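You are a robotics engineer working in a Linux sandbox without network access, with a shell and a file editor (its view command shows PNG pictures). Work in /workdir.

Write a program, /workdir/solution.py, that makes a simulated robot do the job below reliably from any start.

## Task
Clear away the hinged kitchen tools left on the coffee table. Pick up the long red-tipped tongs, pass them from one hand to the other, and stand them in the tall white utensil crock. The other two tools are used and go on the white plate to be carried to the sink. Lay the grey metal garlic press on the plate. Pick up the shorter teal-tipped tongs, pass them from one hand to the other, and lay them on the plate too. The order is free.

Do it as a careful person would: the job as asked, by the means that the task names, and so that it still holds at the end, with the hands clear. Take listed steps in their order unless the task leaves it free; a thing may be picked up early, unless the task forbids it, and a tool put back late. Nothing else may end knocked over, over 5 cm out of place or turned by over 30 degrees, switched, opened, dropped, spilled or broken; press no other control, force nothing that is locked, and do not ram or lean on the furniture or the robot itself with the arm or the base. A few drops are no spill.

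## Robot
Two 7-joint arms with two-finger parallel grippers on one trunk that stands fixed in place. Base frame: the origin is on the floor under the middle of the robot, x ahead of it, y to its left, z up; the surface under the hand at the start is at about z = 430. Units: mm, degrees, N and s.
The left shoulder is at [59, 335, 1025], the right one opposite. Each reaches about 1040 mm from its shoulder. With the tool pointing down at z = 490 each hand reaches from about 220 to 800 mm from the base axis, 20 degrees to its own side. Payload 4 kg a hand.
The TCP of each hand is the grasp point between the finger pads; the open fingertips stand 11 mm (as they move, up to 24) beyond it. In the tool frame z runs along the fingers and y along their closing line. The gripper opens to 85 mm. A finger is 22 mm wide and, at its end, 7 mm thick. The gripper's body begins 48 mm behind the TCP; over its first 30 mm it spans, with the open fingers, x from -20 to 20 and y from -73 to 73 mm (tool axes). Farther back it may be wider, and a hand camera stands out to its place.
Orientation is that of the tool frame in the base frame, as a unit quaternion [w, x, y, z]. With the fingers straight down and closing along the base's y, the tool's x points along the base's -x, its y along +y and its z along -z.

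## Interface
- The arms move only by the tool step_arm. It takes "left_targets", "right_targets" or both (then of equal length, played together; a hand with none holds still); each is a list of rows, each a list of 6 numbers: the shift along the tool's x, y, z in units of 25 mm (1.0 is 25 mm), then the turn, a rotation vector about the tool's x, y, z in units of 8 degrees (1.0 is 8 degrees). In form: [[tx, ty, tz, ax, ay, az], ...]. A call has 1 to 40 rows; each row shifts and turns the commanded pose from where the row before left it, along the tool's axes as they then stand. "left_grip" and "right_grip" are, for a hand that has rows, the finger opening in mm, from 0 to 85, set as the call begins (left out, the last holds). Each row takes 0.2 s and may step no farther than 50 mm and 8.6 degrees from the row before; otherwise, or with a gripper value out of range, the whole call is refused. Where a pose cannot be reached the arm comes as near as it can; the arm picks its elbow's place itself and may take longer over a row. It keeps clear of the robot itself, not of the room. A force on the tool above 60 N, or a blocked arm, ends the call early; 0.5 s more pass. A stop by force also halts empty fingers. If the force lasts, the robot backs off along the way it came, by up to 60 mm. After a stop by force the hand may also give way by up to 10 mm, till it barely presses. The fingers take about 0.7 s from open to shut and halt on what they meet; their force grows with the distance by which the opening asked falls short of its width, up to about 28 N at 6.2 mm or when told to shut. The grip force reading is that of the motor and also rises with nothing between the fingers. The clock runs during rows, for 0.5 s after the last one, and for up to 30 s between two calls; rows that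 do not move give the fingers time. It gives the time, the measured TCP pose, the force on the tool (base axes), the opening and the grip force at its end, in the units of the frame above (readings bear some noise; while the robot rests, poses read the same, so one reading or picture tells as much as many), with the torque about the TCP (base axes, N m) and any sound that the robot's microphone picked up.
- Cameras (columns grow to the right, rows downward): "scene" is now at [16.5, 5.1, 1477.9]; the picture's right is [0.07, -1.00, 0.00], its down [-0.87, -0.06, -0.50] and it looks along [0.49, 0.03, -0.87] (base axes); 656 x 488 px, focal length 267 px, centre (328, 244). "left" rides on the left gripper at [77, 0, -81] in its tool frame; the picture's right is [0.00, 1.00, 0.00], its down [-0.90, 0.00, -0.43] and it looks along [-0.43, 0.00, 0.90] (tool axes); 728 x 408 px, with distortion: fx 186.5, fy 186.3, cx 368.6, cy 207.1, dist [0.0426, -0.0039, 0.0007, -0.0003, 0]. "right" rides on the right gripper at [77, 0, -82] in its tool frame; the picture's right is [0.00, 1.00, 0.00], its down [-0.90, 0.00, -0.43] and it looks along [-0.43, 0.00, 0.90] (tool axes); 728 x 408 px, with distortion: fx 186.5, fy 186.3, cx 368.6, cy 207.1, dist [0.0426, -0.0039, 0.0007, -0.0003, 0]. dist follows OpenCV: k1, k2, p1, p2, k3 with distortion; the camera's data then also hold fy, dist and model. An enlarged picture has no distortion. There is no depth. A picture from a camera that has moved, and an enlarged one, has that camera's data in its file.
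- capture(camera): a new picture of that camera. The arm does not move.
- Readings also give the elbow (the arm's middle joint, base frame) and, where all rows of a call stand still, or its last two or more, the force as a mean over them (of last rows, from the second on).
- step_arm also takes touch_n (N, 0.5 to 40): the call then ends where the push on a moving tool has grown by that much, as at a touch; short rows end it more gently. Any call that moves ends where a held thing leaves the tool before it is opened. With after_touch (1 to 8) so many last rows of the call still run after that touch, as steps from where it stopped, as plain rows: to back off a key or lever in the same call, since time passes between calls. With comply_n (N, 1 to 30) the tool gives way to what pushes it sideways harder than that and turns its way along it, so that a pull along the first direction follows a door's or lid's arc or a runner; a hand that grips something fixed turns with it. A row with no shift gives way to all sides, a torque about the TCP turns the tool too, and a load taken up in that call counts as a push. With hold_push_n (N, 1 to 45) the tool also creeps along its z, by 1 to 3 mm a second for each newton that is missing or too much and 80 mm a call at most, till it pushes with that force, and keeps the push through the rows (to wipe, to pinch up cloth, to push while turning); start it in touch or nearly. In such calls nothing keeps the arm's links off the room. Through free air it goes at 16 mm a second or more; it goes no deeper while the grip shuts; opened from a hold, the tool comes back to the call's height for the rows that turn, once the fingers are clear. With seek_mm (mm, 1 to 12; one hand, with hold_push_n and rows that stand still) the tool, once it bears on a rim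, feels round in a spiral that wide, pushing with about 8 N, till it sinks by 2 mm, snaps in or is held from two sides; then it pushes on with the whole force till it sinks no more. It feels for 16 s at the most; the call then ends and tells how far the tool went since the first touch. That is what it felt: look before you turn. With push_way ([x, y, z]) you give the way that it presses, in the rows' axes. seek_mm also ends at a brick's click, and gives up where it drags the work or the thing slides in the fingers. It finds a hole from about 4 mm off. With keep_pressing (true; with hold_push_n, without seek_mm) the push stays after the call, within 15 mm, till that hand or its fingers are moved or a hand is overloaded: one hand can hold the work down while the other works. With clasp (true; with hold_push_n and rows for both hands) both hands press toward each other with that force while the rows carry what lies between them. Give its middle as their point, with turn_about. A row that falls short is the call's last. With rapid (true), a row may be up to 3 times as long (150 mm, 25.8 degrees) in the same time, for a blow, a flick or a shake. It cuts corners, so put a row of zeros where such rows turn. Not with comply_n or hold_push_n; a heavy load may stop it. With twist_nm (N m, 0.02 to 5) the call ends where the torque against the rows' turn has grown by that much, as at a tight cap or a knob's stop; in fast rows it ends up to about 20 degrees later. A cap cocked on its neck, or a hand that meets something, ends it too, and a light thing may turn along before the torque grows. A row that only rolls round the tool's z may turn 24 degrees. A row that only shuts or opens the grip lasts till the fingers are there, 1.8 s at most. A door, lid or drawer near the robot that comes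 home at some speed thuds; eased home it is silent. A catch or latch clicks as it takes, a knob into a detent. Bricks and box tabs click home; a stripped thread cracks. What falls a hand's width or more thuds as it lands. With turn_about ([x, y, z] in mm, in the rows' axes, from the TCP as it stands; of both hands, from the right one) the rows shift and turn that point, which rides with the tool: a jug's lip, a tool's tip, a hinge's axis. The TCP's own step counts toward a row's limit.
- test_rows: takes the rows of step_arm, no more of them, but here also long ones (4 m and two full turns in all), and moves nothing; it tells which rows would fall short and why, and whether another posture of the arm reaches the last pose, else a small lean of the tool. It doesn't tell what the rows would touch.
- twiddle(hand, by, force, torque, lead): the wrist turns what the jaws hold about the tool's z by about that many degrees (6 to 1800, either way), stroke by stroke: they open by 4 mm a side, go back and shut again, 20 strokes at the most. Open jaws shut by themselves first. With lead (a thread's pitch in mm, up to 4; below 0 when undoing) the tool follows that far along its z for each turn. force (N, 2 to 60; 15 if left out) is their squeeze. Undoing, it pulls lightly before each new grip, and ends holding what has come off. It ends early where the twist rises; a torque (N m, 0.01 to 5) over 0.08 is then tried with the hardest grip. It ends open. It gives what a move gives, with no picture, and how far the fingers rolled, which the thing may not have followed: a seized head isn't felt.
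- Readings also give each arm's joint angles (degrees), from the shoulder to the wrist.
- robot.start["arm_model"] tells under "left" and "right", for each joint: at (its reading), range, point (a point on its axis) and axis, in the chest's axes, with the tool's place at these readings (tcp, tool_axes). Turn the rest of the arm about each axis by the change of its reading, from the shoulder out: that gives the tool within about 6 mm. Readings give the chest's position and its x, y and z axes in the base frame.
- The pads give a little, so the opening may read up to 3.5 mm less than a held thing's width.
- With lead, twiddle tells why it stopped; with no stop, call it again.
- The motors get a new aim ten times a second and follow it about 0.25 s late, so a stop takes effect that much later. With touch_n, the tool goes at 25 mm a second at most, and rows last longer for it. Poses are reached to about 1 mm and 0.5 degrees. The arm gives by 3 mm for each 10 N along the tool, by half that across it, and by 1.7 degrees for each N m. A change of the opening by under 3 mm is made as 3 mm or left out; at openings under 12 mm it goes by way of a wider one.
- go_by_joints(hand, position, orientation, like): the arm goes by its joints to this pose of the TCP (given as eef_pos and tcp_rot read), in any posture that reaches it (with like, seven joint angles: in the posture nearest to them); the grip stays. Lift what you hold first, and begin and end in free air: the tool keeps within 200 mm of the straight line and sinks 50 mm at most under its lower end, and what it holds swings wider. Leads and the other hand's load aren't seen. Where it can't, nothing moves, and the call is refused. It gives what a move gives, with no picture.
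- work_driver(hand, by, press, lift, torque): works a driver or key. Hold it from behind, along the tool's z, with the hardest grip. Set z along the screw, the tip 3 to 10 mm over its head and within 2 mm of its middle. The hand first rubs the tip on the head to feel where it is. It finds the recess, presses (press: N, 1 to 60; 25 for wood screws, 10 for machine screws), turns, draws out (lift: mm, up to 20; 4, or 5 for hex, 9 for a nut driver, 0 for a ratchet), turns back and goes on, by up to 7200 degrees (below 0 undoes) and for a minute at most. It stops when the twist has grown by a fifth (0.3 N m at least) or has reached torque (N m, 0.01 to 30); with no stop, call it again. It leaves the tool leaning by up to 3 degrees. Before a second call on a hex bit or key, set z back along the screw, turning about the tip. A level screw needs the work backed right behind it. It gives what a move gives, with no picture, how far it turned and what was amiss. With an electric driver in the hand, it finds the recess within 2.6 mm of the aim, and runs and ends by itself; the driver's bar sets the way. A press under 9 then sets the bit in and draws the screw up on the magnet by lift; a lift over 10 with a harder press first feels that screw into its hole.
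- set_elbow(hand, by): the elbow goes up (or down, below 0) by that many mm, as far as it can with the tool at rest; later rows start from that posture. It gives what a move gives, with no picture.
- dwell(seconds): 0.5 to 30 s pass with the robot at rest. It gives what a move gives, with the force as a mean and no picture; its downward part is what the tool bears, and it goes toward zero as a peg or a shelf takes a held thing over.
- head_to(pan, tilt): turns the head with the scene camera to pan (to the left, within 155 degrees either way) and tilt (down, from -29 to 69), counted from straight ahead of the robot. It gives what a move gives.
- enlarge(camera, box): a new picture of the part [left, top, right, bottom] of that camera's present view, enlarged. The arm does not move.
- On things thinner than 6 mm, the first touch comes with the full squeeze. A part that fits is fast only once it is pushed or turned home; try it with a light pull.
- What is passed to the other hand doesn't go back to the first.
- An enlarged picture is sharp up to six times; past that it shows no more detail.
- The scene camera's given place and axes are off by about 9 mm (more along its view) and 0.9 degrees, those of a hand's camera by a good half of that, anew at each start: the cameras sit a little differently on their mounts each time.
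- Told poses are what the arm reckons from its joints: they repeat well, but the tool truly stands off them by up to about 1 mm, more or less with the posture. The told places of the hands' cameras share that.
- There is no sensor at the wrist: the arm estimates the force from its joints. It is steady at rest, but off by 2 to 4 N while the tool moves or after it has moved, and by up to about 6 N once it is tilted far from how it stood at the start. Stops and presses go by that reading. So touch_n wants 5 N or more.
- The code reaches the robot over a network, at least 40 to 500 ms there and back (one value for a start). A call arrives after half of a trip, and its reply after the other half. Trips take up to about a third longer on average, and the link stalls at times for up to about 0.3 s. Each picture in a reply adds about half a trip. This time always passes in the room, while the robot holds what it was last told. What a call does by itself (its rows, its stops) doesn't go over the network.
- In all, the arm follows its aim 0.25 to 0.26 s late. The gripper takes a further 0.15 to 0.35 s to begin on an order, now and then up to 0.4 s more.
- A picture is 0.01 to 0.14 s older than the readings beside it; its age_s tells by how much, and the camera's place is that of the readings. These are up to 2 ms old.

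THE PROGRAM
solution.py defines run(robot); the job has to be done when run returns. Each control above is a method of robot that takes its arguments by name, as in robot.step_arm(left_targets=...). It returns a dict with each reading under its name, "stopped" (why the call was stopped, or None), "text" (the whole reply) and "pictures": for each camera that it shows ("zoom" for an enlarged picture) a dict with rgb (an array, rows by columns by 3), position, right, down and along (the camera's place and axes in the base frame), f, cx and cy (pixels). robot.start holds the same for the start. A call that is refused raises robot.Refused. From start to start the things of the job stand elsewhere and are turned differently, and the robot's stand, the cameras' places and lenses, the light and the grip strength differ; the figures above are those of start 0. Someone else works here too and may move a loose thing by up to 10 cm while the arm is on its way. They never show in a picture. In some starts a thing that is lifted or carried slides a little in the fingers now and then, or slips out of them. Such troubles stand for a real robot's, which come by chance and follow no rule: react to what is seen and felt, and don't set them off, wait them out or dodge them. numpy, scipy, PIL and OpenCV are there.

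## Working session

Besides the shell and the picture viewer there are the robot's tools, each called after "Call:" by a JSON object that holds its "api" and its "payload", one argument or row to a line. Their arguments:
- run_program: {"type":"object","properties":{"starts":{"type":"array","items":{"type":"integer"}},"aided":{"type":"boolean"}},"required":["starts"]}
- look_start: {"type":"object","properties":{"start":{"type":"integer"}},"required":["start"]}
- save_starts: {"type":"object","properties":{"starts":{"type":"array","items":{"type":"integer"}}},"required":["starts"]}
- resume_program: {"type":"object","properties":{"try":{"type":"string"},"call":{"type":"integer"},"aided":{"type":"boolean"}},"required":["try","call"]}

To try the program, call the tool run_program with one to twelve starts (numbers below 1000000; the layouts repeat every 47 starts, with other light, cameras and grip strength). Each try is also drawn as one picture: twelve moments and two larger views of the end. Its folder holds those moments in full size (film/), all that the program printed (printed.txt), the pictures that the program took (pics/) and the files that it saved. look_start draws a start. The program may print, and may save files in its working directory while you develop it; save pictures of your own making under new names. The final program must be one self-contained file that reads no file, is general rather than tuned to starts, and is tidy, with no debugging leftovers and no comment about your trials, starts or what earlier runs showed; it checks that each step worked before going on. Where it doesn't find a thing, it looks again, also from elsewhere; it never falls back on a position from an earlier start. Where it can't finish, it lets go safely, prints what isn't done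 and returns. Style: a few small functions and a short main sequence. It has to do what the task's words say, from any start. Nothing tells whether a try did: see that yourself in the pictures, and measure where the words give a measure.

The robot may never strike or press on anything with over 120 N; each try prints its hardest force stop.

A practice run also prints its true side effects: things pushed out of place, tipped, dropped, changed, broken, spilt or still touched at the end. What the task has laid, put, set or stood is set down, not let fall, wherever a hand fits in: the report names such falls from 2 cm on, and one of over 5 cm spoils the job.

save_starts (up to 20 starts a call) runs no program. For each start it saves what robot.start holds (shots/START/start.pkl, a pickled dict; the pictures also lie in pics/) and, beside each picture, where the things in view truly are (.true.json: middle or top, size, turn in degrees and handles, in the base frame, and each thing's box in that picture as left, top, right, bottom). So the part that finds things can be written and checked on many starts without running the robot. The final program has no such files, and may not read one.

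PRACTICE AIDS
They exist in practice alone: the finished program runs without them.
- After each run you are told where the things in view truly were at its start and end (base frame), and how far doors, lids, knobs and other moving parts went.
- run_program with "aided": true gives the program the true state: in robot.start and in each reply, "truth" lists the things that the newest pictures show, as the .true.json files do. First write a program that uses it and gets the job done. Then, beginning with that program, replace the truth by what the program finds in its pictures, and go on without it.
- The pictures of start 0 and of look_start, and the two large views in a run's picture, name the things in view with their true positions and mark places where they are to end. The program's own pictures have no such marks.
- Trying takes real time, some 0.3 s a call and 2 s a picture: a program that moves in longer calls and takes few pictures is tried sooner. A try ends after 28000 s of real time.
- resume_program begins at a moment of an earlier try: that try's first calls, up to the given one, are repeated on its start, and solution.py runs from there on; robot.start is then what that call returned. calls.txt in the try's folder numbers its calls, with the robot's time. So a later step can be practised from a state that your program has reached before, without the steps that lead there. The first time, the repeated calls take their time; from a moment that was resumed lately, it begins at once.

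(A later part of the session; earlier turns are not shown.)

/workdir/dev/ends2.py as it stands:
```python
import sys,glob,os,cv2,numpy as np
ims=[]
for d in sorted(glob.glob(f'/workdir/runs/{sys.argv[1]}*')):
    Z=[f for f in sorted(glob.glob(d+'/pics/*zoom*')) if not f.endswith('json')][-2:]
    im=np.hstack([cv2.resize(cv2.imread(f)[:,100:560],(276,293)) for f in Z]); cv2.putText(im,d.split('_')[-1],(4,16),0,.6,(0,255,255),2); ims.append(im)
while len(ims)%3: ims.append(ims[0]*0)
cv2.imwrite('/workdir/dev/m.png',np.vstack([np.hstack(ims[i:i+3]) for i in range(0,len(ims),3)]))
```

```bash
cd /workdir && cat src/[a-e]_*.py > solution.py && python3 -m py_compile solution.py && awk 'length>120' solution.py | wc -l; diff old/solution_021.py solution.py | grep '^>' | cut -c3- | head -100
```

```text
0
def beyond_plate(world, points):
    """How far points are outside the plate's rim, seen from above; negative inside."""
    if PLATE not in world:
    return norm(points[..., :2] - world[PLATE][:2, 3], axis=-1) - RADIUS[PLATE]


def overhang(world, tool):
    """How far outside the plate's rim a tool's farthest point lies."""
    return np.max(beyond_plate(world, placed(world[tool], tool_balls(tool)))) if tool in world else np.inf
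    return overhang(world, tool) < 22
def table_top(brightness):
    """Where a blurred picture shows the table: within the outline of its largest light patch."""
    light = np.uint8(brightness > np.percentile(brightness, 80) - 0.4)
    outlines, _ = cv2.findContours(light, cv2.RETR_EXTERNAL, cv2.CHAIN_APPROX_SIMPLE)
    return cv2.fillConvexPoly(light * 0, cv2.convexHull(max(outlines, key=cv2.contourArea)), 1) > 0


    if name == PRESS:  # its shiny top may show only by its edges; grey things on the floor do not count
        return [np.where(table_top(ground[2]), filled, 0.5)]
def find(picture, name, around, half_x, half_y, turns=range(0, 360, 3), weight=1):
    """The best fit of a thing whose middle is near a level frame: (score, pose)."""
def painted_over(picture, tongs):
    """The picture without these tongs (name: pose), whose steel arms look much like the press."""
    mask = np.zeros_like(picture["clear"])
    for tool, side in product(tongs, (1, -1)):
        box = [(x, side * (half_width(tool, x) + y), z) for x, y, z in product((0, LENGTH[tool]), (-11, 4), (0, 18))]
        cv2.fillConvexPoly(mask, cv2.convexHull(np.int32(project(picture, placed(tongs[tool], box)))), 1)
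    return {**picture, "rgb": cv2.inpaint(picture["rgb"], mask, 3, cv2.INPAINT_TELEA)}


        self.lifted = set()
    """All things that one camera can find on the table, on the plate and in the crock.

    The rug's pale stripes look much like the press, whose fit therefore counts less off the table.
    """
    table, world = zoom(arms, camera, *AREA), {}
    on_table = np.clip(0.6 - beyond_table(edges, cell_places(*AREA)) / 100, 0, 1)
    for name in (PLATE, CROCK, RED, TEAL, PRESS):
        tongs = {tool: world[tool] for tool in (RED, TEAL) if tool in world and name == PRESS}
        score, pose = find(painted_over(table, tongs), name, *AREA, weight=on_table if name == PRESS else 1)
        if score > (0.46 if name in LENGTH else 0.35):
            world[name] = pose
        if name in arms.lifted and HOME[name] == PLATE and PLATE in world:
            close = painted_over(zoom(arms, camera, world[PLATE], 150, 150), tongs)
            close_score, pose = find(close, name, raised(world[PLATE], ABOVE_TABLE[name]), 66, 66)
            if close_score > max(0.35, score - 0.1):
                world[name] = pose
        mouth = raised(world[CROCK], HEIGHT[CROCK])
            world[RED] = world[CROCK] @ frame(z=LENGTH[RED], pitch=90)
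    score, new = find(picture, name, middle(name, old), 140, 140, range(-44, 45, 2))
        if name == PLATE and overhang(arms.world, tool) < 45:
ASIDE = {PRESS: range(22, 71, 8), TEAL: range(30, 63, 8)}  # from the plate's middle, best first
def fingertips(hand_pose):
    return placed(hand_pose, [(0, 0, FINGERTIP)])[0]


def over_plate(world, hand_pose):
    return beyond_plate(world, fingertips(hand_pose)) < -5


    The plate is in the way only of a grip beside it; the press can then still be drawn off it.
    found, others, with_plate = [], posts(world, without=(tool, PLATE)), posts(world, without=(tool,))
            balls = placed(pose, hand_balls(grip.opening))
            room = clearance(balls, others if over_plate(world, pose) else with_plate)
            if room > 1 or tool == PRESS and clearance(balls, others) > 1:
    return 20 if one_arm(on_tool) else min(85, 2 * half_width(tool, fingertips(on_tool)[0] + 15) + 12)
def draw_off_plate(arms, hand):
    """Slide the press away from the plate by its top, to make room for the fingers."""
    away = fingertips(arms.pose(hand))[:2] - arms.world[PLATE][:2, 3]
    arms.grip(hand, 0)
    arms.follow(hand, [frame(*45 * away / norm(away)) @ arms.pose(hand)], shift=5, touch_n=10)
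    arms.release(hand, 40)


    """Take a tool off the table or the plate with the grip that choose gives; return the hand."""
    lowest = raised(goal, TABLE - arms.world[tool][2, 3])
    if arms.follow(hand, [lowest], shift=4, touch_n=7):
        arms.follow(hand, [raised(arms.pose(hand), 2)])
    if arms.pose(hand)[2, 3] < lowest[2, 3] + 10 or over_plate(arms.world, goal):
    elif tool == PRESS and beyond_plate(arms.world, fingertips(goal)) < 40:
        draw_off_plate(arms, hand)
        raise Setback("the garlic press lay against the plate")
    arms.lifted.add(tool)
    arms.follow(hand, [raised(arms.pose(hand), 45)], shift=15)
```

Call:
{"api": "run_program", "payload": {
  "starts": [318,342,306,314]
}}

```text
start 318: the program ran to its end; ended at 255 s after 140 calls; force stops 0; side effects: none; picture: runs/023_start318/film.png
truly, at the start (base frame, mm): kitchen tongs middle [667.0, 191.0, 439.0], turned -164.0 degrees; utensil crock middle [866.0, 93.0, 515.0], turned -11.0 degrees; garlic press middle [542.0, -11.0, 442.0], turned -106.0 degrees; serving plate middle [704.0, -203.0, 442.0], turned -92.0 degrees; pastry tongs middle [483.0, 222.0, 439.0], turned -19.0 degrees; garlic press lever middle [525.0, -6.0, 457.0], turned to -0.0 degrees (shut 0.0, open 150.0)
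truly, at the end (base frame, mm): kitchen tongs middle [853.0, 66.0, 557.0], turned 126.0 degrees; utensil crock middle [866.0, 93.0, 515.0], turned -11.0 degrees; garlic press middle [699.0, -183.0, 452.0], turned -79.0 degrees; serving plate middle [704.0, -203.0, 442.0], turned -92.0 degrees; pastry tongs middle [706.0, -221.0, 459.0], turned -78.0 degrees; book Country Kitchens middle [590.0, 465.0, 442.0], turned 84.0 degrees; succulent middle [800.0, 455.0, 482.0], turned 0.0 degrees
truly, parts that move: garlic press lever turns from 0 (shut) to 150 (open) degrees: -0 at the start, -0 to 0.1 on the way, -0 at the end; pastry tongs arm turns from 0 (shut) to 14 (open) degrees: -0 at the start, -0 to 13.5 on the way, -0 at the end; kitchen tongs arm turns from 0 (shut) to 14 (open) degrees: -0 at the start, -0 to 13.5 on the way, -0 at the end
All three tools are cleared away.

start 342: the program ran to its end; ended at 287 s after 160 calls; force stops 0; side effects: none; picture: runs/023_start342/film.png
truly, at the start (base frame, mm): kitchen tongs middle [565.0, 292.0, 439.0], turned 81.0 degrees; utensil crock middle [770.0, 143.0, 515.0], turned 109.0 degrees; garlic press middle [611.0, 2.0, 442.0], turned 90.0 degrees; serving plate middle [702.0, -218.0, 442.0], turned -128.0 degrees; pastry tongs middle [504.0, 138.0, 439.0], turned 85.0 degrees; pastry tongs arm middle [505.0, 166.0, 438.0], turned to -0.0 degrees (shut 0.0, open 14.0); garlic press lever middle [629.0, 2.0, 457.0], turned to -0.0 degrees (shut 0.0, open 150.0); kitchen tongs arm middle [569.0, 328.0, 439.0], turned to -0.0 degrees (shut 0.0, open 14.0)
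truly, at the end (base frame, mm): kitchen tongs middle [757.0, 117.0, 557.0], turned 126.0 degrees; utensil crock middle [770.0, 143.0, 515.0], turned 109.0 degrees; garlic press middle [702.0, -196.0, 452.0], turned 100.0 degrees; serving plate middle [702.0, -218.0, 442.0], turned -128.0 degrees; pastry tongs middle [700.0, -236.0, 459.0], turned -79.0 degrees; book Country Kitchens middle [590.0, 502.0, 442.0], turned 84.0 degrees; succulent middle [800.0, 492.0, 482.0], turned 0.0 degrees; pastry tongs arm middle [708.0, -263.0, 460.0], turned to -0.0 degrees (shut 0.0, open 14.0)
truly, parts that move: pastry tongs arm turns from 0 (shut) to 14 (open) degrees: -0 at the start, -0 to 13.5 on the way, -0 at the end; garlic press lever turns from 0 (shut) to 150 (open) degrees: -0 at the start, -0 to -0 on the way, -0 at the end; kitchen tongs arm turns from 0 (shut) to 14 (open) degrees: -0 at the start, -0 to 13.5 on the way, -0 at the end
the garlic press slipped out of the right hand
All three tools are cleared away.

start 306: the program ran to its end; ended at 266 s after 138 calls; force stops 0; side effects: none; picture: runs/023_start306/film.png
truly, at the start (base frame, mm): kitchen tongs middle [629.0, 201.0, 439.0], turned -169.0 degrees; utensil crock middle [896.0, -30.0, 515.0], turned 92.0 degrees; garlic press middle [486.0, 25.0, 442.0], turned -127.0 degrees; serving plate middle [601.0, -225.0, 442.0], turned 82.0 degrees; pastry tongs middle [469.0, 230.0, 439.0], turned -14.0 degrees
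truly, at the end (base frame, mm): kitchen tongs middle [875.0, -52.0, 557.0], turned 108.0 degrees; utensil crock middle [896.0, -30.0, 515.0], turned 92.0 degrees; garlic press middle [592.0, -209.0, 451.0], turned -79.0 degrees; serving plate middle [601.0, -225.0, 442.0], turned 82.0 degrees; pastry tongs middle [600.0, -244.0, 459.0], turned -79.0 degrees; book Country Kitchens middle [551.0, 510.0, 442.0], turned 84.0 degrees; pastry tongs arm middle [607.0, -271.0, 460.0], turned to -0.0 degrees (shut 0.0, open 14.0); succulent middle [761.0, 500.0, 482.0], turned 0.0 degrees; garlic press lever middle [574.0, -214.0, 465.0], turned to -0.0 degrees (shut 0.0, open 150.0)
truly, parts that move: pastry tongs arm turns from 0 (shut) to 14 (open) degrees: -0 at the start, -0 to 13.5 on the way, -0 at the end; kitchen tongs arm turns from 0 (shut) to 14 (open) degrees: -0 at the start, -0 to 13.5 on the way, -0 at the end; garlic press lever turns from 0 (shut) to 150 (open) degrees: -0 at the start, -0 to -0 on the way, -0 at the end
All three tools are cleared away.

start 314: the program ran to its end; ended at 304 s after 163 calls; force stops 0; side effects: none; picture: runs/023_start314/film.png
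truly, at the start (base frame, mm): kitchen tongs middle [794.0, 117.0, 439.0], turned -5.0 degrees; utensil crock middle [913.0, -213.0, 515.0], turned -174.0 degrees; garlic press middle [650.0, -111.0, 442.0], turned -91.0 degrees; serving plate middle [700.0, -295.0, 442.0], turned 0.0 degrees; pastry tongs middle [604.0, 57.0, 439.0], turned -15.0 degrees; pastry tongs arm middle [632.0, 52.0, 439.0], turned to -0.0 degrees (shut 0.0, open 14.0); garlic press lever middle [632.0, -111.0, 457.0], turned to -0.0 degrees (shut 0.0, open 150.0)
truly, at the end (base frame, mm): kitchen tongs middle [887.0, -227.0, 557.0], turned 91.0 degrees; utensil crock middle [913.0, -213.0, 515.0], turned -174.0 degrees; garlic press middle [695.0, -277.0, 451.0], turned -88.0 degrees; serving plate middle [700.0, -295.0, 442.0], turned 0.0 degrees; pastry tongs middle [703.0, -318.0, 459.0], turned -86.0 degrees; book Country Kitchens middle [640.0, 395.0, 442.0], turned 84.0 degrees; pastry tongs arm middle [707.0, -346.0, 461.0], turned to -0.0 degrees (shut 0.0, open 14.0); garlic press lever middle [677.0, -279.0, 465.0], turned to -0.0 degrees (shut 0.0, open 150.0)
truly, parts that move: pastry tongs arm turns from 0 (shut) to 14 (open) degrees: -0 at the start, -0 to 13.5 on the way, -0 at the end; garlic press lever turns from 0 (shut) to 150 (open) degrees: -0 at the start, -0 to 0.1 on the way, -0 at the end; kitchen tongs arm turns from 0 (shut) to 14 (open) degrees: -0 at the start, -0 to 13.5 on the way, -0 at the end
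All three tools are cleared away.
```

```bash
cd /workdir && cat src/[a-e]_*.py | diff - solution.py && echo same && cp solution.py old/solution_023.py
```

```text
same
```

Call:
{"api": "run_program", "payload": {
  "starts": [470,474,478,482,486,490,494,498,502,506,510,514]
}}

```text
start 470: the program ran to its end; ended at 231 s after 147 calls; force stops 0; side effects: none; picture: runs/024_start470/film.png
truly, at the start (base frame, mm): kitchen tongs middle [689.0, 161.0, 439.0], turned 111.0 degrees; utensil crock middle [870.0, -4.0, 515.0], turned -73.0 degrees; garlic press middle [676.0, -44.0, 442.0], turned -107.0 degrees; serving plate middle [549.0, -264.0, 442.0], turned -87.0 degrees; pastry tongs middle [507.0, 40.0, 439.0], turned -94.0 degrees
truly, at the end (base frame, mm): kitchen tongs middle [854.0, -29.0, 557.0], turned 118.0 degrees; utensil crock middle [870.0, -4.0, 515.0], turned -73.0 degrees; garlic press middle [544.0, -243.0, 452.0], turned -82.0 degrees; serving plate middle [549.0, -264.0, 442.0], turned -87.0 degrees; pastry tongs middle [548.0, -281.0, 459.0], turned -82.0 degrees; book Country Kitchens middle [629.0, 460.0, 442.0], turned 84.0 degrees; pastry tongs arm middle [554.0, -309.0, 460.0], turned to -0.0 degrees (shut 0.0, open 14.0); garlic press lever middle [526.0, -246.0, 465.0], turned to -0.0 degrees (shut 0.0, open 150.0)
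truly, parts that move: garlic press lever turns from 0 (shut) to 150 (open) degrees: -0 at the start, -0 to -0 on the way, -0 at the end; kitchen tongs arm turns from 0 (shut) to 14 (open) degrees: -0 at the start, -0 to 13.5 on the way, -0 at the end; pastry tongs arm turns from 0 (shut) to 14 (open) degrees: -0 at the start, -0 to 13.5 on the way, -0 at the end
All three tools are cleared away.

start 474: the program ran to its end; ended at 252 s after 142 calls; force stops 0; side effects: none; picture: runs/024_start474/film.png
truly, at the start (base frame, mm): kitchen tongs middle [605.0, 212.0, 439.0], turned 0.0 degrees; utensil crock middle [823.0, 152.0, 515.0], turned 177.0 degrees; garlic press middle [592.0, 17.0, 442.0], turned 78.0 degrees; serving plate middle [791.0, -242.0, 442.0], turned -49.0 degrees; pastry tongs middle [476.0, 221.0, 439.0], turned 157.0 degrees; succulent middle [750.0, 487.0, 482.0], turned 0.0 degrees; book Country Kitchens middle [540.0, 497.0, 442.0], turned 84.0 degrees; jar candle middle [800.0, 277.0, 475.0], turned 0.0 degrees; kitchen tongs arm middle [640.0, 214.0, 439.0], turned to -0.0 degrees (shut 0.0, open 14.0); garlic press lever middle [610.0, 13.0, 457.0], turned to -0.0 degrees (shut 0.0, open 150.0)
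truly, at the end (base frame, mm): kitchen tongs middle [808.0, 126.0, 558.0], turned 120.0 degrees; utensil crock middle [823.0, 152.0, 515.0], turned 177.0 degrees; garlic press middle [787.0, -220.0, 452.0], turned -84.0 degrees; serving plate middle [791.0, -242.0, 442.0], turned -49.0 degrees; pastry tongs middle [792.0, -260.0, 459.0], turned -83.0 degrees; book Country Kitchens middle [540.0, 497.0, 442.0], turned 84.0 degrees; succulent middle [750.0, 487.0, 482.0], turned 0.0 degrees
truly, parts that move: kitchen tongs arm turns from 0 (shut) to 14 (open) degrees: -0 at the start, -0 to 13.5 on the way, -0 at the end; garlic press lever turns from 0 (shut) to 150 (open) degrees: -0 at the start, -0 to -0 on the way, -0 at the end; pastry tongs arm turns from 0 (shut) to 14 (open) degrees: -0 at the start, -0 to 13.5 on the way, -0 at the end
All three tools are cleared away.

start 478: the program ran to its end; ended at 259 s after 141 calls; force stops 0; side effects: none; picture: runs/024_start478/film.png
truly, at the start (base frame, mm): kitchen tongs middle [636.0, 238.0, 439.0], turned 18.0 degrees; utensil crock middle [810.0, 96.0, 515.0], turned 80.0 degrees; garlic press middle [610.0, -9.0, 442.0], turned -84.0 degrees; serving plate middle [555.0, -214.0, 442.0], turned 113.0 degrees; pastry tongs middle [481.0, 180.0, 439.0], turned -149.0 degrees; kitchen tongs arm middle [669.0, 251.0, 439.0], turned to -0.0 degrees (shut 0.0, open 14.0); jar candle middle [798.0, 290.0, 475.0], turned 0.0 degrees; succulent middle [748.0, 500.0, 482.0], turned 0.0 degrees; book Country Kitchens middle [538.0, 510.0, 442.0], turned 84.0 degrees
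truly, at the end (base frame, mm): kitchen tongs middle [797.0, 69.0, 557.0], turned 127.0 degrees; utensil crock middle [810.0, 96.0, 515.0], turned 80.0 degrees; garlic press middle [554.0, -191.0, 453.0], turned -76.0 degrees; serving plate middle [555.0, -214.0, 442.0], turned 113.0 degrees; pastry tongs middle [557.0, -233.0, 459.0], turned -77.0 degrees; book Country Kitchens middle [538.0, 510.0, 442.0], turned 84.0 degrees; pastry tongs arm middle [565.0, -260.0, 460.0], turned to -0.0 degrees (shut 0.0, open 14.0); succulent middle [748.0, 500.0, 482.0], turned 0.0 degrees; garlic press lever middle [535.0, -197.0, 466.0], turned to -0.0 degrees (shut 0.0, open 150.0)
truly, parts that move: kitchen tongs arm turns from 0 (shut) to 14 (open) degrees: -0 at the start, -0 to 13.5 on the way, -0 at the end; pastry tongs arm turns from 0 (shut) to 14 (open) degrees: -0 at the start, -0 to 13.5 on the way, -0 at the end; garlic press lever turns from 0 (shut) to 150 (open) degrees: -0 at the start, -0 to -0 on the way, -0 at the end
All three tools are cleared away.

start 482: the program ran to its end; ended at 270 s after 140 calls; force stops 0; side effects: none; picture: runs/024_start482/film.png
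truly, at the start (base frame, mm): kitchen tongs middle [580.0, 180.0, 439.0], turned 156.0 degrees; utensil crock middle [874.0, -161.0, 515.0], turned 45.0 degrees; garlic press middle [724.0, 85.0, 442.0], turned -16.0 degrees; serving plate middle [598.0, -268.0, 442.0], turned -77.0 degrees; pastry tongs middle [446.0, 156.0, 439.0], turned 0.0 degrees
truly, at the end (base frame, mm): kitchen tongs middle [853.0, -184.0, 559.0], turned 110.0 degrees; utensil crock middle [874.0, -161.0, 515.0], turned 45.0 degrees; garlic press middle [592.0, -246.0, 452.0], turned -82.0 degrees; serving plate middle [598.0, -268.0, 442.0], turned -77.0 degrees; pastry tongs middle [600.0, -284.0, 459.0], turned -83.0 degrees; book Country Kitchens middle [517.0, 460.0, 442.0], turned 84.0 degrees; pastry tongs arm middle [605.0, -312.0, 460.0], turned to -0.0 degrees (shut 0.0, open 14.0); succulent middle [727.0, 450.0, 482.0], turned 0.0 degrees; garlic press lever middle [573.0, -249.0, 465.0], turned to -0.0 degrees (shut 0.0, open 150.0)
truly, parts that move: kitchen tongs arm turns from 0 (shut) to 14 (open) degrees: -0 at the start, -0 to 13.5 on the way, -0 at the end; garlic press lever turns from 0 (shut) to 150 (open) degrees: -0 at the start, -0 to -0 on the way, -0 at the end; pastry tongs arm turns from 0 (shut) to 14 (open) degrees: -0 at the start, -0 to 13.5 on the way, -0 at the end
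All three tools are cleared away.

start 486: the program ran to its end; ended at 264 s after 141 calls; force stops 0; side effects: none; picture: runs/024_start486/film.png
truly, at the start (base frame, mm): kitchen tongs middle [655.0, 330.0, 439.0], turned 0.0 degrees; utensil crock middle [859.0, 248.0, 515.0], turned -128.0 degrees; garlic press middle [475.0, 152.0, 442.0], turned -163.0 degrees; serving plate middle [627.0, -154.0, 442.0], turned -36.0 degrees; pastry tongs middle [562.0, 289.0, 439.0], turned -8.0 degrees; kitchen tongs arm middle [690.0, 332.0, 439.0], turned to -0.0 degrees (shut 0.0, open 14.0); pastry tongs arm middle [590.0, 287.0, 439.0], turned to -0.0 degrees (shut 0.0, open 14.0); book Country Kitchens middle [590.0, 615.0, 442.0], turned 84.0 degrees
truly, at the end (base frame, mm): kitchen tongs middle [844.0, 223.0, 557.0], turned 123.0 degrees; utensil crock middle [859.0, 248.0, 515.0], turned -128.0 degrees; garlic press middle [622.0, -131.0, 452.0], turned 108.0 degrees; serving plate middle [627.0, -154.0, 442.0], turned -36.0 degrees; pastry tongs middle [629.0, -169.0, 459.0], turned -72.0 degrees; book Country Kitchens middle [590.0, 615.0, 442.0], turned 84.0 degrees; succulent middle [800.0, 605.0, 482.0], turned 0.0 degrees
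truly, parts that move: kitchen tongs arm turns from 0 (shut) to 14 (open) degrees: -0 at the start, -0 to 13.5 on the way, -0 at the end; pastry tongs arm turns from 0 (shut) to 14 (open) degrees: -0 at the start, -0 to 13.5 on the way, -0 at the end; garlic press lever turns from 0 (shut) to 150 (open) degrees: -0 at the start, -0 to 0.1 on the way, -0 at the end
All three tools are cleared away.

start 490: the program ran to its end; ended at 219 s after 138 calls; force stops 0; side effects: none; picture: runs/024_start490/film.png
truly, at the start (base frame, mm): kitchen tongs middle [665.0, 265.0, 439.0], turned -177.0 degrees; utensil crock middle [911.0, 33.0, 515.0], turned 120.0 degrees; garlic press middle [489.0, 110.0, 437.0], turned 115.0 degrees; serving plate middle [560.0, -147.0, 442.0], turned 127.0 degrees; pastry tongs middle [496.0, 290.0, 439.0], turned -44.0 degrees
truly, at the end (base frame, mm): kitchen tongs middle [894.0, 8.0, 558.0], turned 118.0 degrees; utensil crock middle [911.0, 33.0, 515.0], turned 120.0 degrees; garlic press middle [549.0, -127.0, 453.0], turned 110.0 degrees; serving plate middle [560.0, -147.0, 442.0], turned 127.0 degrees; pastry tongs middle [561.0, -163.0, 459.0], turned -69.0 degrees; book Country Kitchens middle [562.0, 560.0, 442.0], turned 84.0 degrees; succulent middle [772.0, 550.0, 482.0], turned 0.0 degrees; pastry tongs arm middle [573.0, -189.0, 460.0], turned to -0.0 degrees (shut 0.0, open 14.0)
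truly, parts that move: pastry tongs arm turns from 0 (shut) to 14 (open) degrees: -0 at the start, -0 to 13.5 on the way, -0 at the end; kitchen tongs arm turns from 0 (shut) to 14 (open) degrees: -0 at the start, -0 to 13.5 on the way, -0 at the end; garlic press lever turns from 0 (shut) to 150 (open) degrees: -0 at the start, -0 to 0.2 on the way, -0 at the end
All three tools are cleared away.

start 494: the program ran to its end; ended at 258 s after 138 calls; force stops 0; side effects: none; picture: runs/024_start494/film.png
truly, at the start (base frame, mm): kitchen tongs middle [629.0, 201.0, 439.0], turned -169.0 degrees; utensil crock middle [896.0, -30.0, 515.0], turned 92.0 degrees; garlic press middle [486.0, 25.0, 442.0], turned -127.0 degrees; serving plate middle [601.0, -225.0, 442.0], turned 82.0 degrees; pastry tongs middle [469.0, 230.0, 439.0], turned -14.0 degrees
truly, at the end (base frame, mm): kitchen tongs middle [871.0, -53.0, 560.0], turned 108.0 degrees; utensil crock middle [896.0, -30.0, 515.0], turned 92.0 degrees; garlic press middle [594.0, -204.0, 452.0], turned -78.0 degrees; serving plate middle [601.0, -225.0, 442.0], turned 82.0 degrees; pastry tongs middle [597.0, -241.0, 459.0], turned -78.0 degrees; book Country Kitchens middle [551.0, 510.0, 442.0], turned 84.0 degrees; pastry tongs arm middle [605.0, -268.0, 460.0], turned to -0.0 degrees (shut 0.0, open 14.0); succulent middle [761.0, 500.0, 482.0], turned 0.0 degrees; garlic press lever middle [575.0, -208.0, 465.0], turned to -0.0 degrees (shut 0.0, open 150.0)
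truly, parts that move: pastry tongs arm turns from 0 (shut) to 14 (open) degrees: -0 at the start, -0 to 13.5 on the way, -0 at the end; kitchen tongs arm turns from 0 (shut) to 14 (open) degrees: -0 at the start, -0 to 13.5 on the way, -0 at the end; garlic press lever turns from 0 (shut) to 150 (open) degrees: -0 at the start, -0 to -0 on the way, -0 at the end
All three tools are cleared away.

start 498: the program ran to its end; ended at 222 s after 135 calls; force stops 0; side effects: none; picture: runs/024_start498/film.png
truly, at the start (base frame, mm): kitchen tongs middle [633.0, 254.0, 439.0], turned -28.0 degrees; utensil crock middle [814.0, 94.0, 515.0], turned -110.0 degrees; garlic press middle [630.0, 17.0, 442.0], turned -49.0 degrees; serving plate middle [541.0, -223.0, 442.0], turned -108.0 degrees; pastry tongs middle [471.0, 175.0, 439.0], turned -157.0 degrees
truly, at the end (base frame, mm): kitchen tongs middle [801.0, 67.0, 557.0], turned 126.0 degrees; utensil crock middle [814.0, 94.0, 515.0], turned -110.0 degrees; garlic press middle [534.0, -201.0, 452.0], turned -77.0 degrees; serving plate middle [541.0, -223.0, 442.0], turned -108.0 degrees; pastry tongs middle [545.0, -241.0, 459.0], turned -77.0 degrees; book Country Kitchens middle [584.0, 510.0, 442.0], turned 84.0 degrees; pastry tongs arm middle [553.0, -268.0, 460.0], turned to -0.0 degrees (shut 0.0, open 14.0); garlic press lever middle [516.0, -206.0, 465.0], turned to -0.0 degrees (shut 0.0, open 150.0); succulent middle [794.0, 500.0, 482.0], turned 0.0 degrees
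truly, parts that move: kitchen tongs arm turns from 0 (shut) to 14 (open) degrees: -0 at the start, -0 to 13.5 on the way, -0 at the end; pastry tongs arm turns from 0 (shut) to 14 (open) degrees: -0 at the start, -0 to 13.5 on the way, -0 at the end; garlic press lever turns from 0 (shut) to 150 (open) degrees: -0 at the start, -0 to -0 on the way, -0 at the end
All three tools are cleared away.

start 502: the program ran to its end; ended at 274 s after 160 calls; force stops 0; side effects: none; picture: runs/024_start502/film.png
truly, at the start (base frame, mm): kitchen tongs middle [794.0, 117.0, 439.0], turned -5.0 degrees; utensil crock middle [913.0, -213.0, 515.0], turned -174.0 degrees; garlic press middle [650.0, -111.0, 442.0], turned -91.0 degrees; serving plate middle [700.0, -295.0, 442.0], turned 0.0 degrees; pastry tongs middle [604.0, 57.0, 439.0], turned -15.0 degrees
truly, at the end (base frame, mm): kitchen tongs middle [888.0, -232.0, 559.0], turned 96.0 degrees; utensil crock middle [913.0, -213.0, 515.0], turned -174.0 degrees; garlic press middle [705.0, -272.0, 453.0], turned -87.0 degrees; serving plate middle [700.0, -295.0, 442.0], turned 0.0 degrees; pastry tongs middle [699.0, -312.0, 459.0], turned -86.0 degrees; book Country Kitchens middle [640.0, 395.0, 442.0], turned 84.0 degrees; pastry tongs arm middle [703.0, -340.0, 460.0], turned to -0.0 degrees (shut 0.0, open 14.0); garlic press lever middle [686.0, -274.0, 466.0], turned to -0.0 degrees (shut 0.0, open 150.0)
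truly, parts that move: pastry tongs arm turns from 0 (shut) to 14 (open) degrees: -0 at the start, -0 to 13.5 on the way, -0 at the end; garlic press lever turns from 0 (shut) to 150 (open) degrees: -0 at the start, -0 to -0 on the way, -0 at the end; kitchen tongs arm turns from 0 (shut) to 14 (open) degrees: -0 at the start, -0 to 13.5 on the way, -0 at the end
All three tools are cleared away.

start 506: the program ran to its end; ended at 225 s after 137 calls; force stops 0; side effects: none; picture: runs/024_start506/film.png
truly, at the start (base frame, mm): kitchen tongs middle [667.0, 191.0, 439.0], turned -164.0 degrees; utensil crock middle [866.0, 93.0, 515.0], turned -11.0 degrees; garlic press middle [542.0, -11.0, 442.0], turned -106.0 degrees; serving plate middle [704.0, -203.0, 442.0], turned -92.0 degrees; pastry tongs middle [483.0, 222.0, 439.0], turned -19.0 degrees
truly, at the end (base frame, mm): kitchen tongs middle [852.0, 66.0, 557.0], turned 124.0 degrees; utensil crock middle [866.0, 93.0, 515.0], turned -11.0 degrees; garlic press middle [697.0, -183.0, 452.0], turned -78.0 degrees; serving plate middle [705.0, -203.0, 442.0], turned -92.0 degrees; pastry tongs middle [708.0, -218.0, 459.0], turned -78.0 degrees; book Country Kitchens middle [590.0, 465.0, 442.0], turned 84.0 degrees; succulent middle [800.0, 455.0, 482.0], turned 0.0 degrees
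truly, parts that move: pastry tongs arm turns from 0 (shut) to 14 (open) degrees: -0 at the start, -0 to 13.5 on the way, -0 at the end; garlic press lever turns from 0 (shut) to 150 (open) degrees: -0 at the start, -0 to -0 on the way, -0 at the end; kitchen tongs arm turns from 0 (shut) to 14 (open) degrees: -0 at the start, -0 to 13.5 on the way, -0 at the end
All three tools are cleared away.

start 510: the program ran to its end; ended at 245 s after 141 calls; force stops 0; side effects: none; picture: runs/024_start510/film.png
truly, at the start (base frame, mm): kitchen tongs middle [774.0, 162.0, 439.0], turned 91.0 degrees; utensil crock middle [939.0, -72.0, 515.0], turned 157.0 degrees; garlic press middle [708.0, 22.0, 442.0], turned 152.0 degrees; serving plate middle [676.0, -208.0, 442.0], turned 89.0 degrees; pastry tongs middle [550.0, 65.0, 439.0], turned 158.0 degrees
truly, at the end (base frame, mm): kitchen tongs middle [920.0, -96.0, 557.0], turned 113.0 degrees; utensil crock middle [939.0, -72.0, 515.0], turned 157.0 degrees; garlic press middle [674.0, -186.0, 452.0], turned 101.0 degrees; serving plate middle [675.0, -208.0, 442.0], turned 89.0 degrees; pastry tongs middle [680.0, -223.0, 459.0], turned -78.0 degrees; book Country Kitchens middle [640.0, 462.0, 442.0], turned 84.0 degrees; pastry tongs arm middle [688.0, -250.0, 460.0], turned to -0.0 degrees (shut 0.0, open 14.0)
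truly, parts that move: garlic press lever turns from 0 (shut) to 150 (open) degrees: -0 at the start, -0 to -0 on the way, -0 at the end; pastry tongs arm turns from 0 (shut) to 14 (open) degrees: -0 at the start, -0 to 13.5 on the way, -0 at the end; kitchen tongs arm turns from 0 (shut) to 14 (open) degrees: -0 at the start, -0 to 13.5 on the way, -0 at the end
All three tools are cleared away.

start 514: the program ran to its end; ended at 218 s after 140 calls; force stops 0; side effects: none; picture: runs/024_start514/film.png
truly, at the start (base frame, mm): kitchen tongs middle [707.0, 229.0, 439.0], turned 0.0 degrees; utensil crock middle [873.0, -134.0, 515.0], turned 77.0 degrees; garlic press middle [509.0, 50.0, 442.0], turned -144.0 degrees; serving plate middle [650.0, -208.0, 442.0], turned 0.0 degrees; pastry tongs middle [546.0, 247.0, 439.0], turned -159.0 degrees
truly, at the end (base frame, mm): kitchen tongs middle [844.0, -158.0, 564.0], turned 110.0 degrees; utensil crock middle [873.0, -134.0, 515.0], turned 77.0 degrees; garlic press middle [642.0, -188.0, 452.0], turned -78.0 degrees; serving plate middle [650.0, -208.0, 442.0], turned 0.0 degrees; pastry tongs middle [650.0, -225.0, 459.0], turned -78.0 degrees; book Country Kitchens middle [590.0, 482.0, 442.0], turned 84.0 degrees; pastry tongs arm middle [658.0, -252.0, 460.0], turned to -0.0 degrees (shut 0.0, open 14.0); succulent middle [800.0, 472.0, 482.0], turned 0.0 degrees; garlic press lever middle [624.0, -192.0, 465.0], turned to -0.0 degrees (shut 0.0, open 150.0)
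truly, parts that move: pastry tongs arm turns from 0 (shut) to 14 (open) degrees: -0 at the start, -0 to 13.5 on the way, -0 at the end; garlic press lever turns from 0 (shut) to 150 (open) degrees: -0 at the start, -0 to -0 on the way, -0 at the end; kitchen tongs arm turns from 0 (shut) to 14 (open) degrees: -0 at the start, -0 to 13.5 on the way, -0 at the end
All three tools are cleared away.
```

```bash
cd /workdir && python3 dev/ends2.py 024
```

```text
(no output)
```

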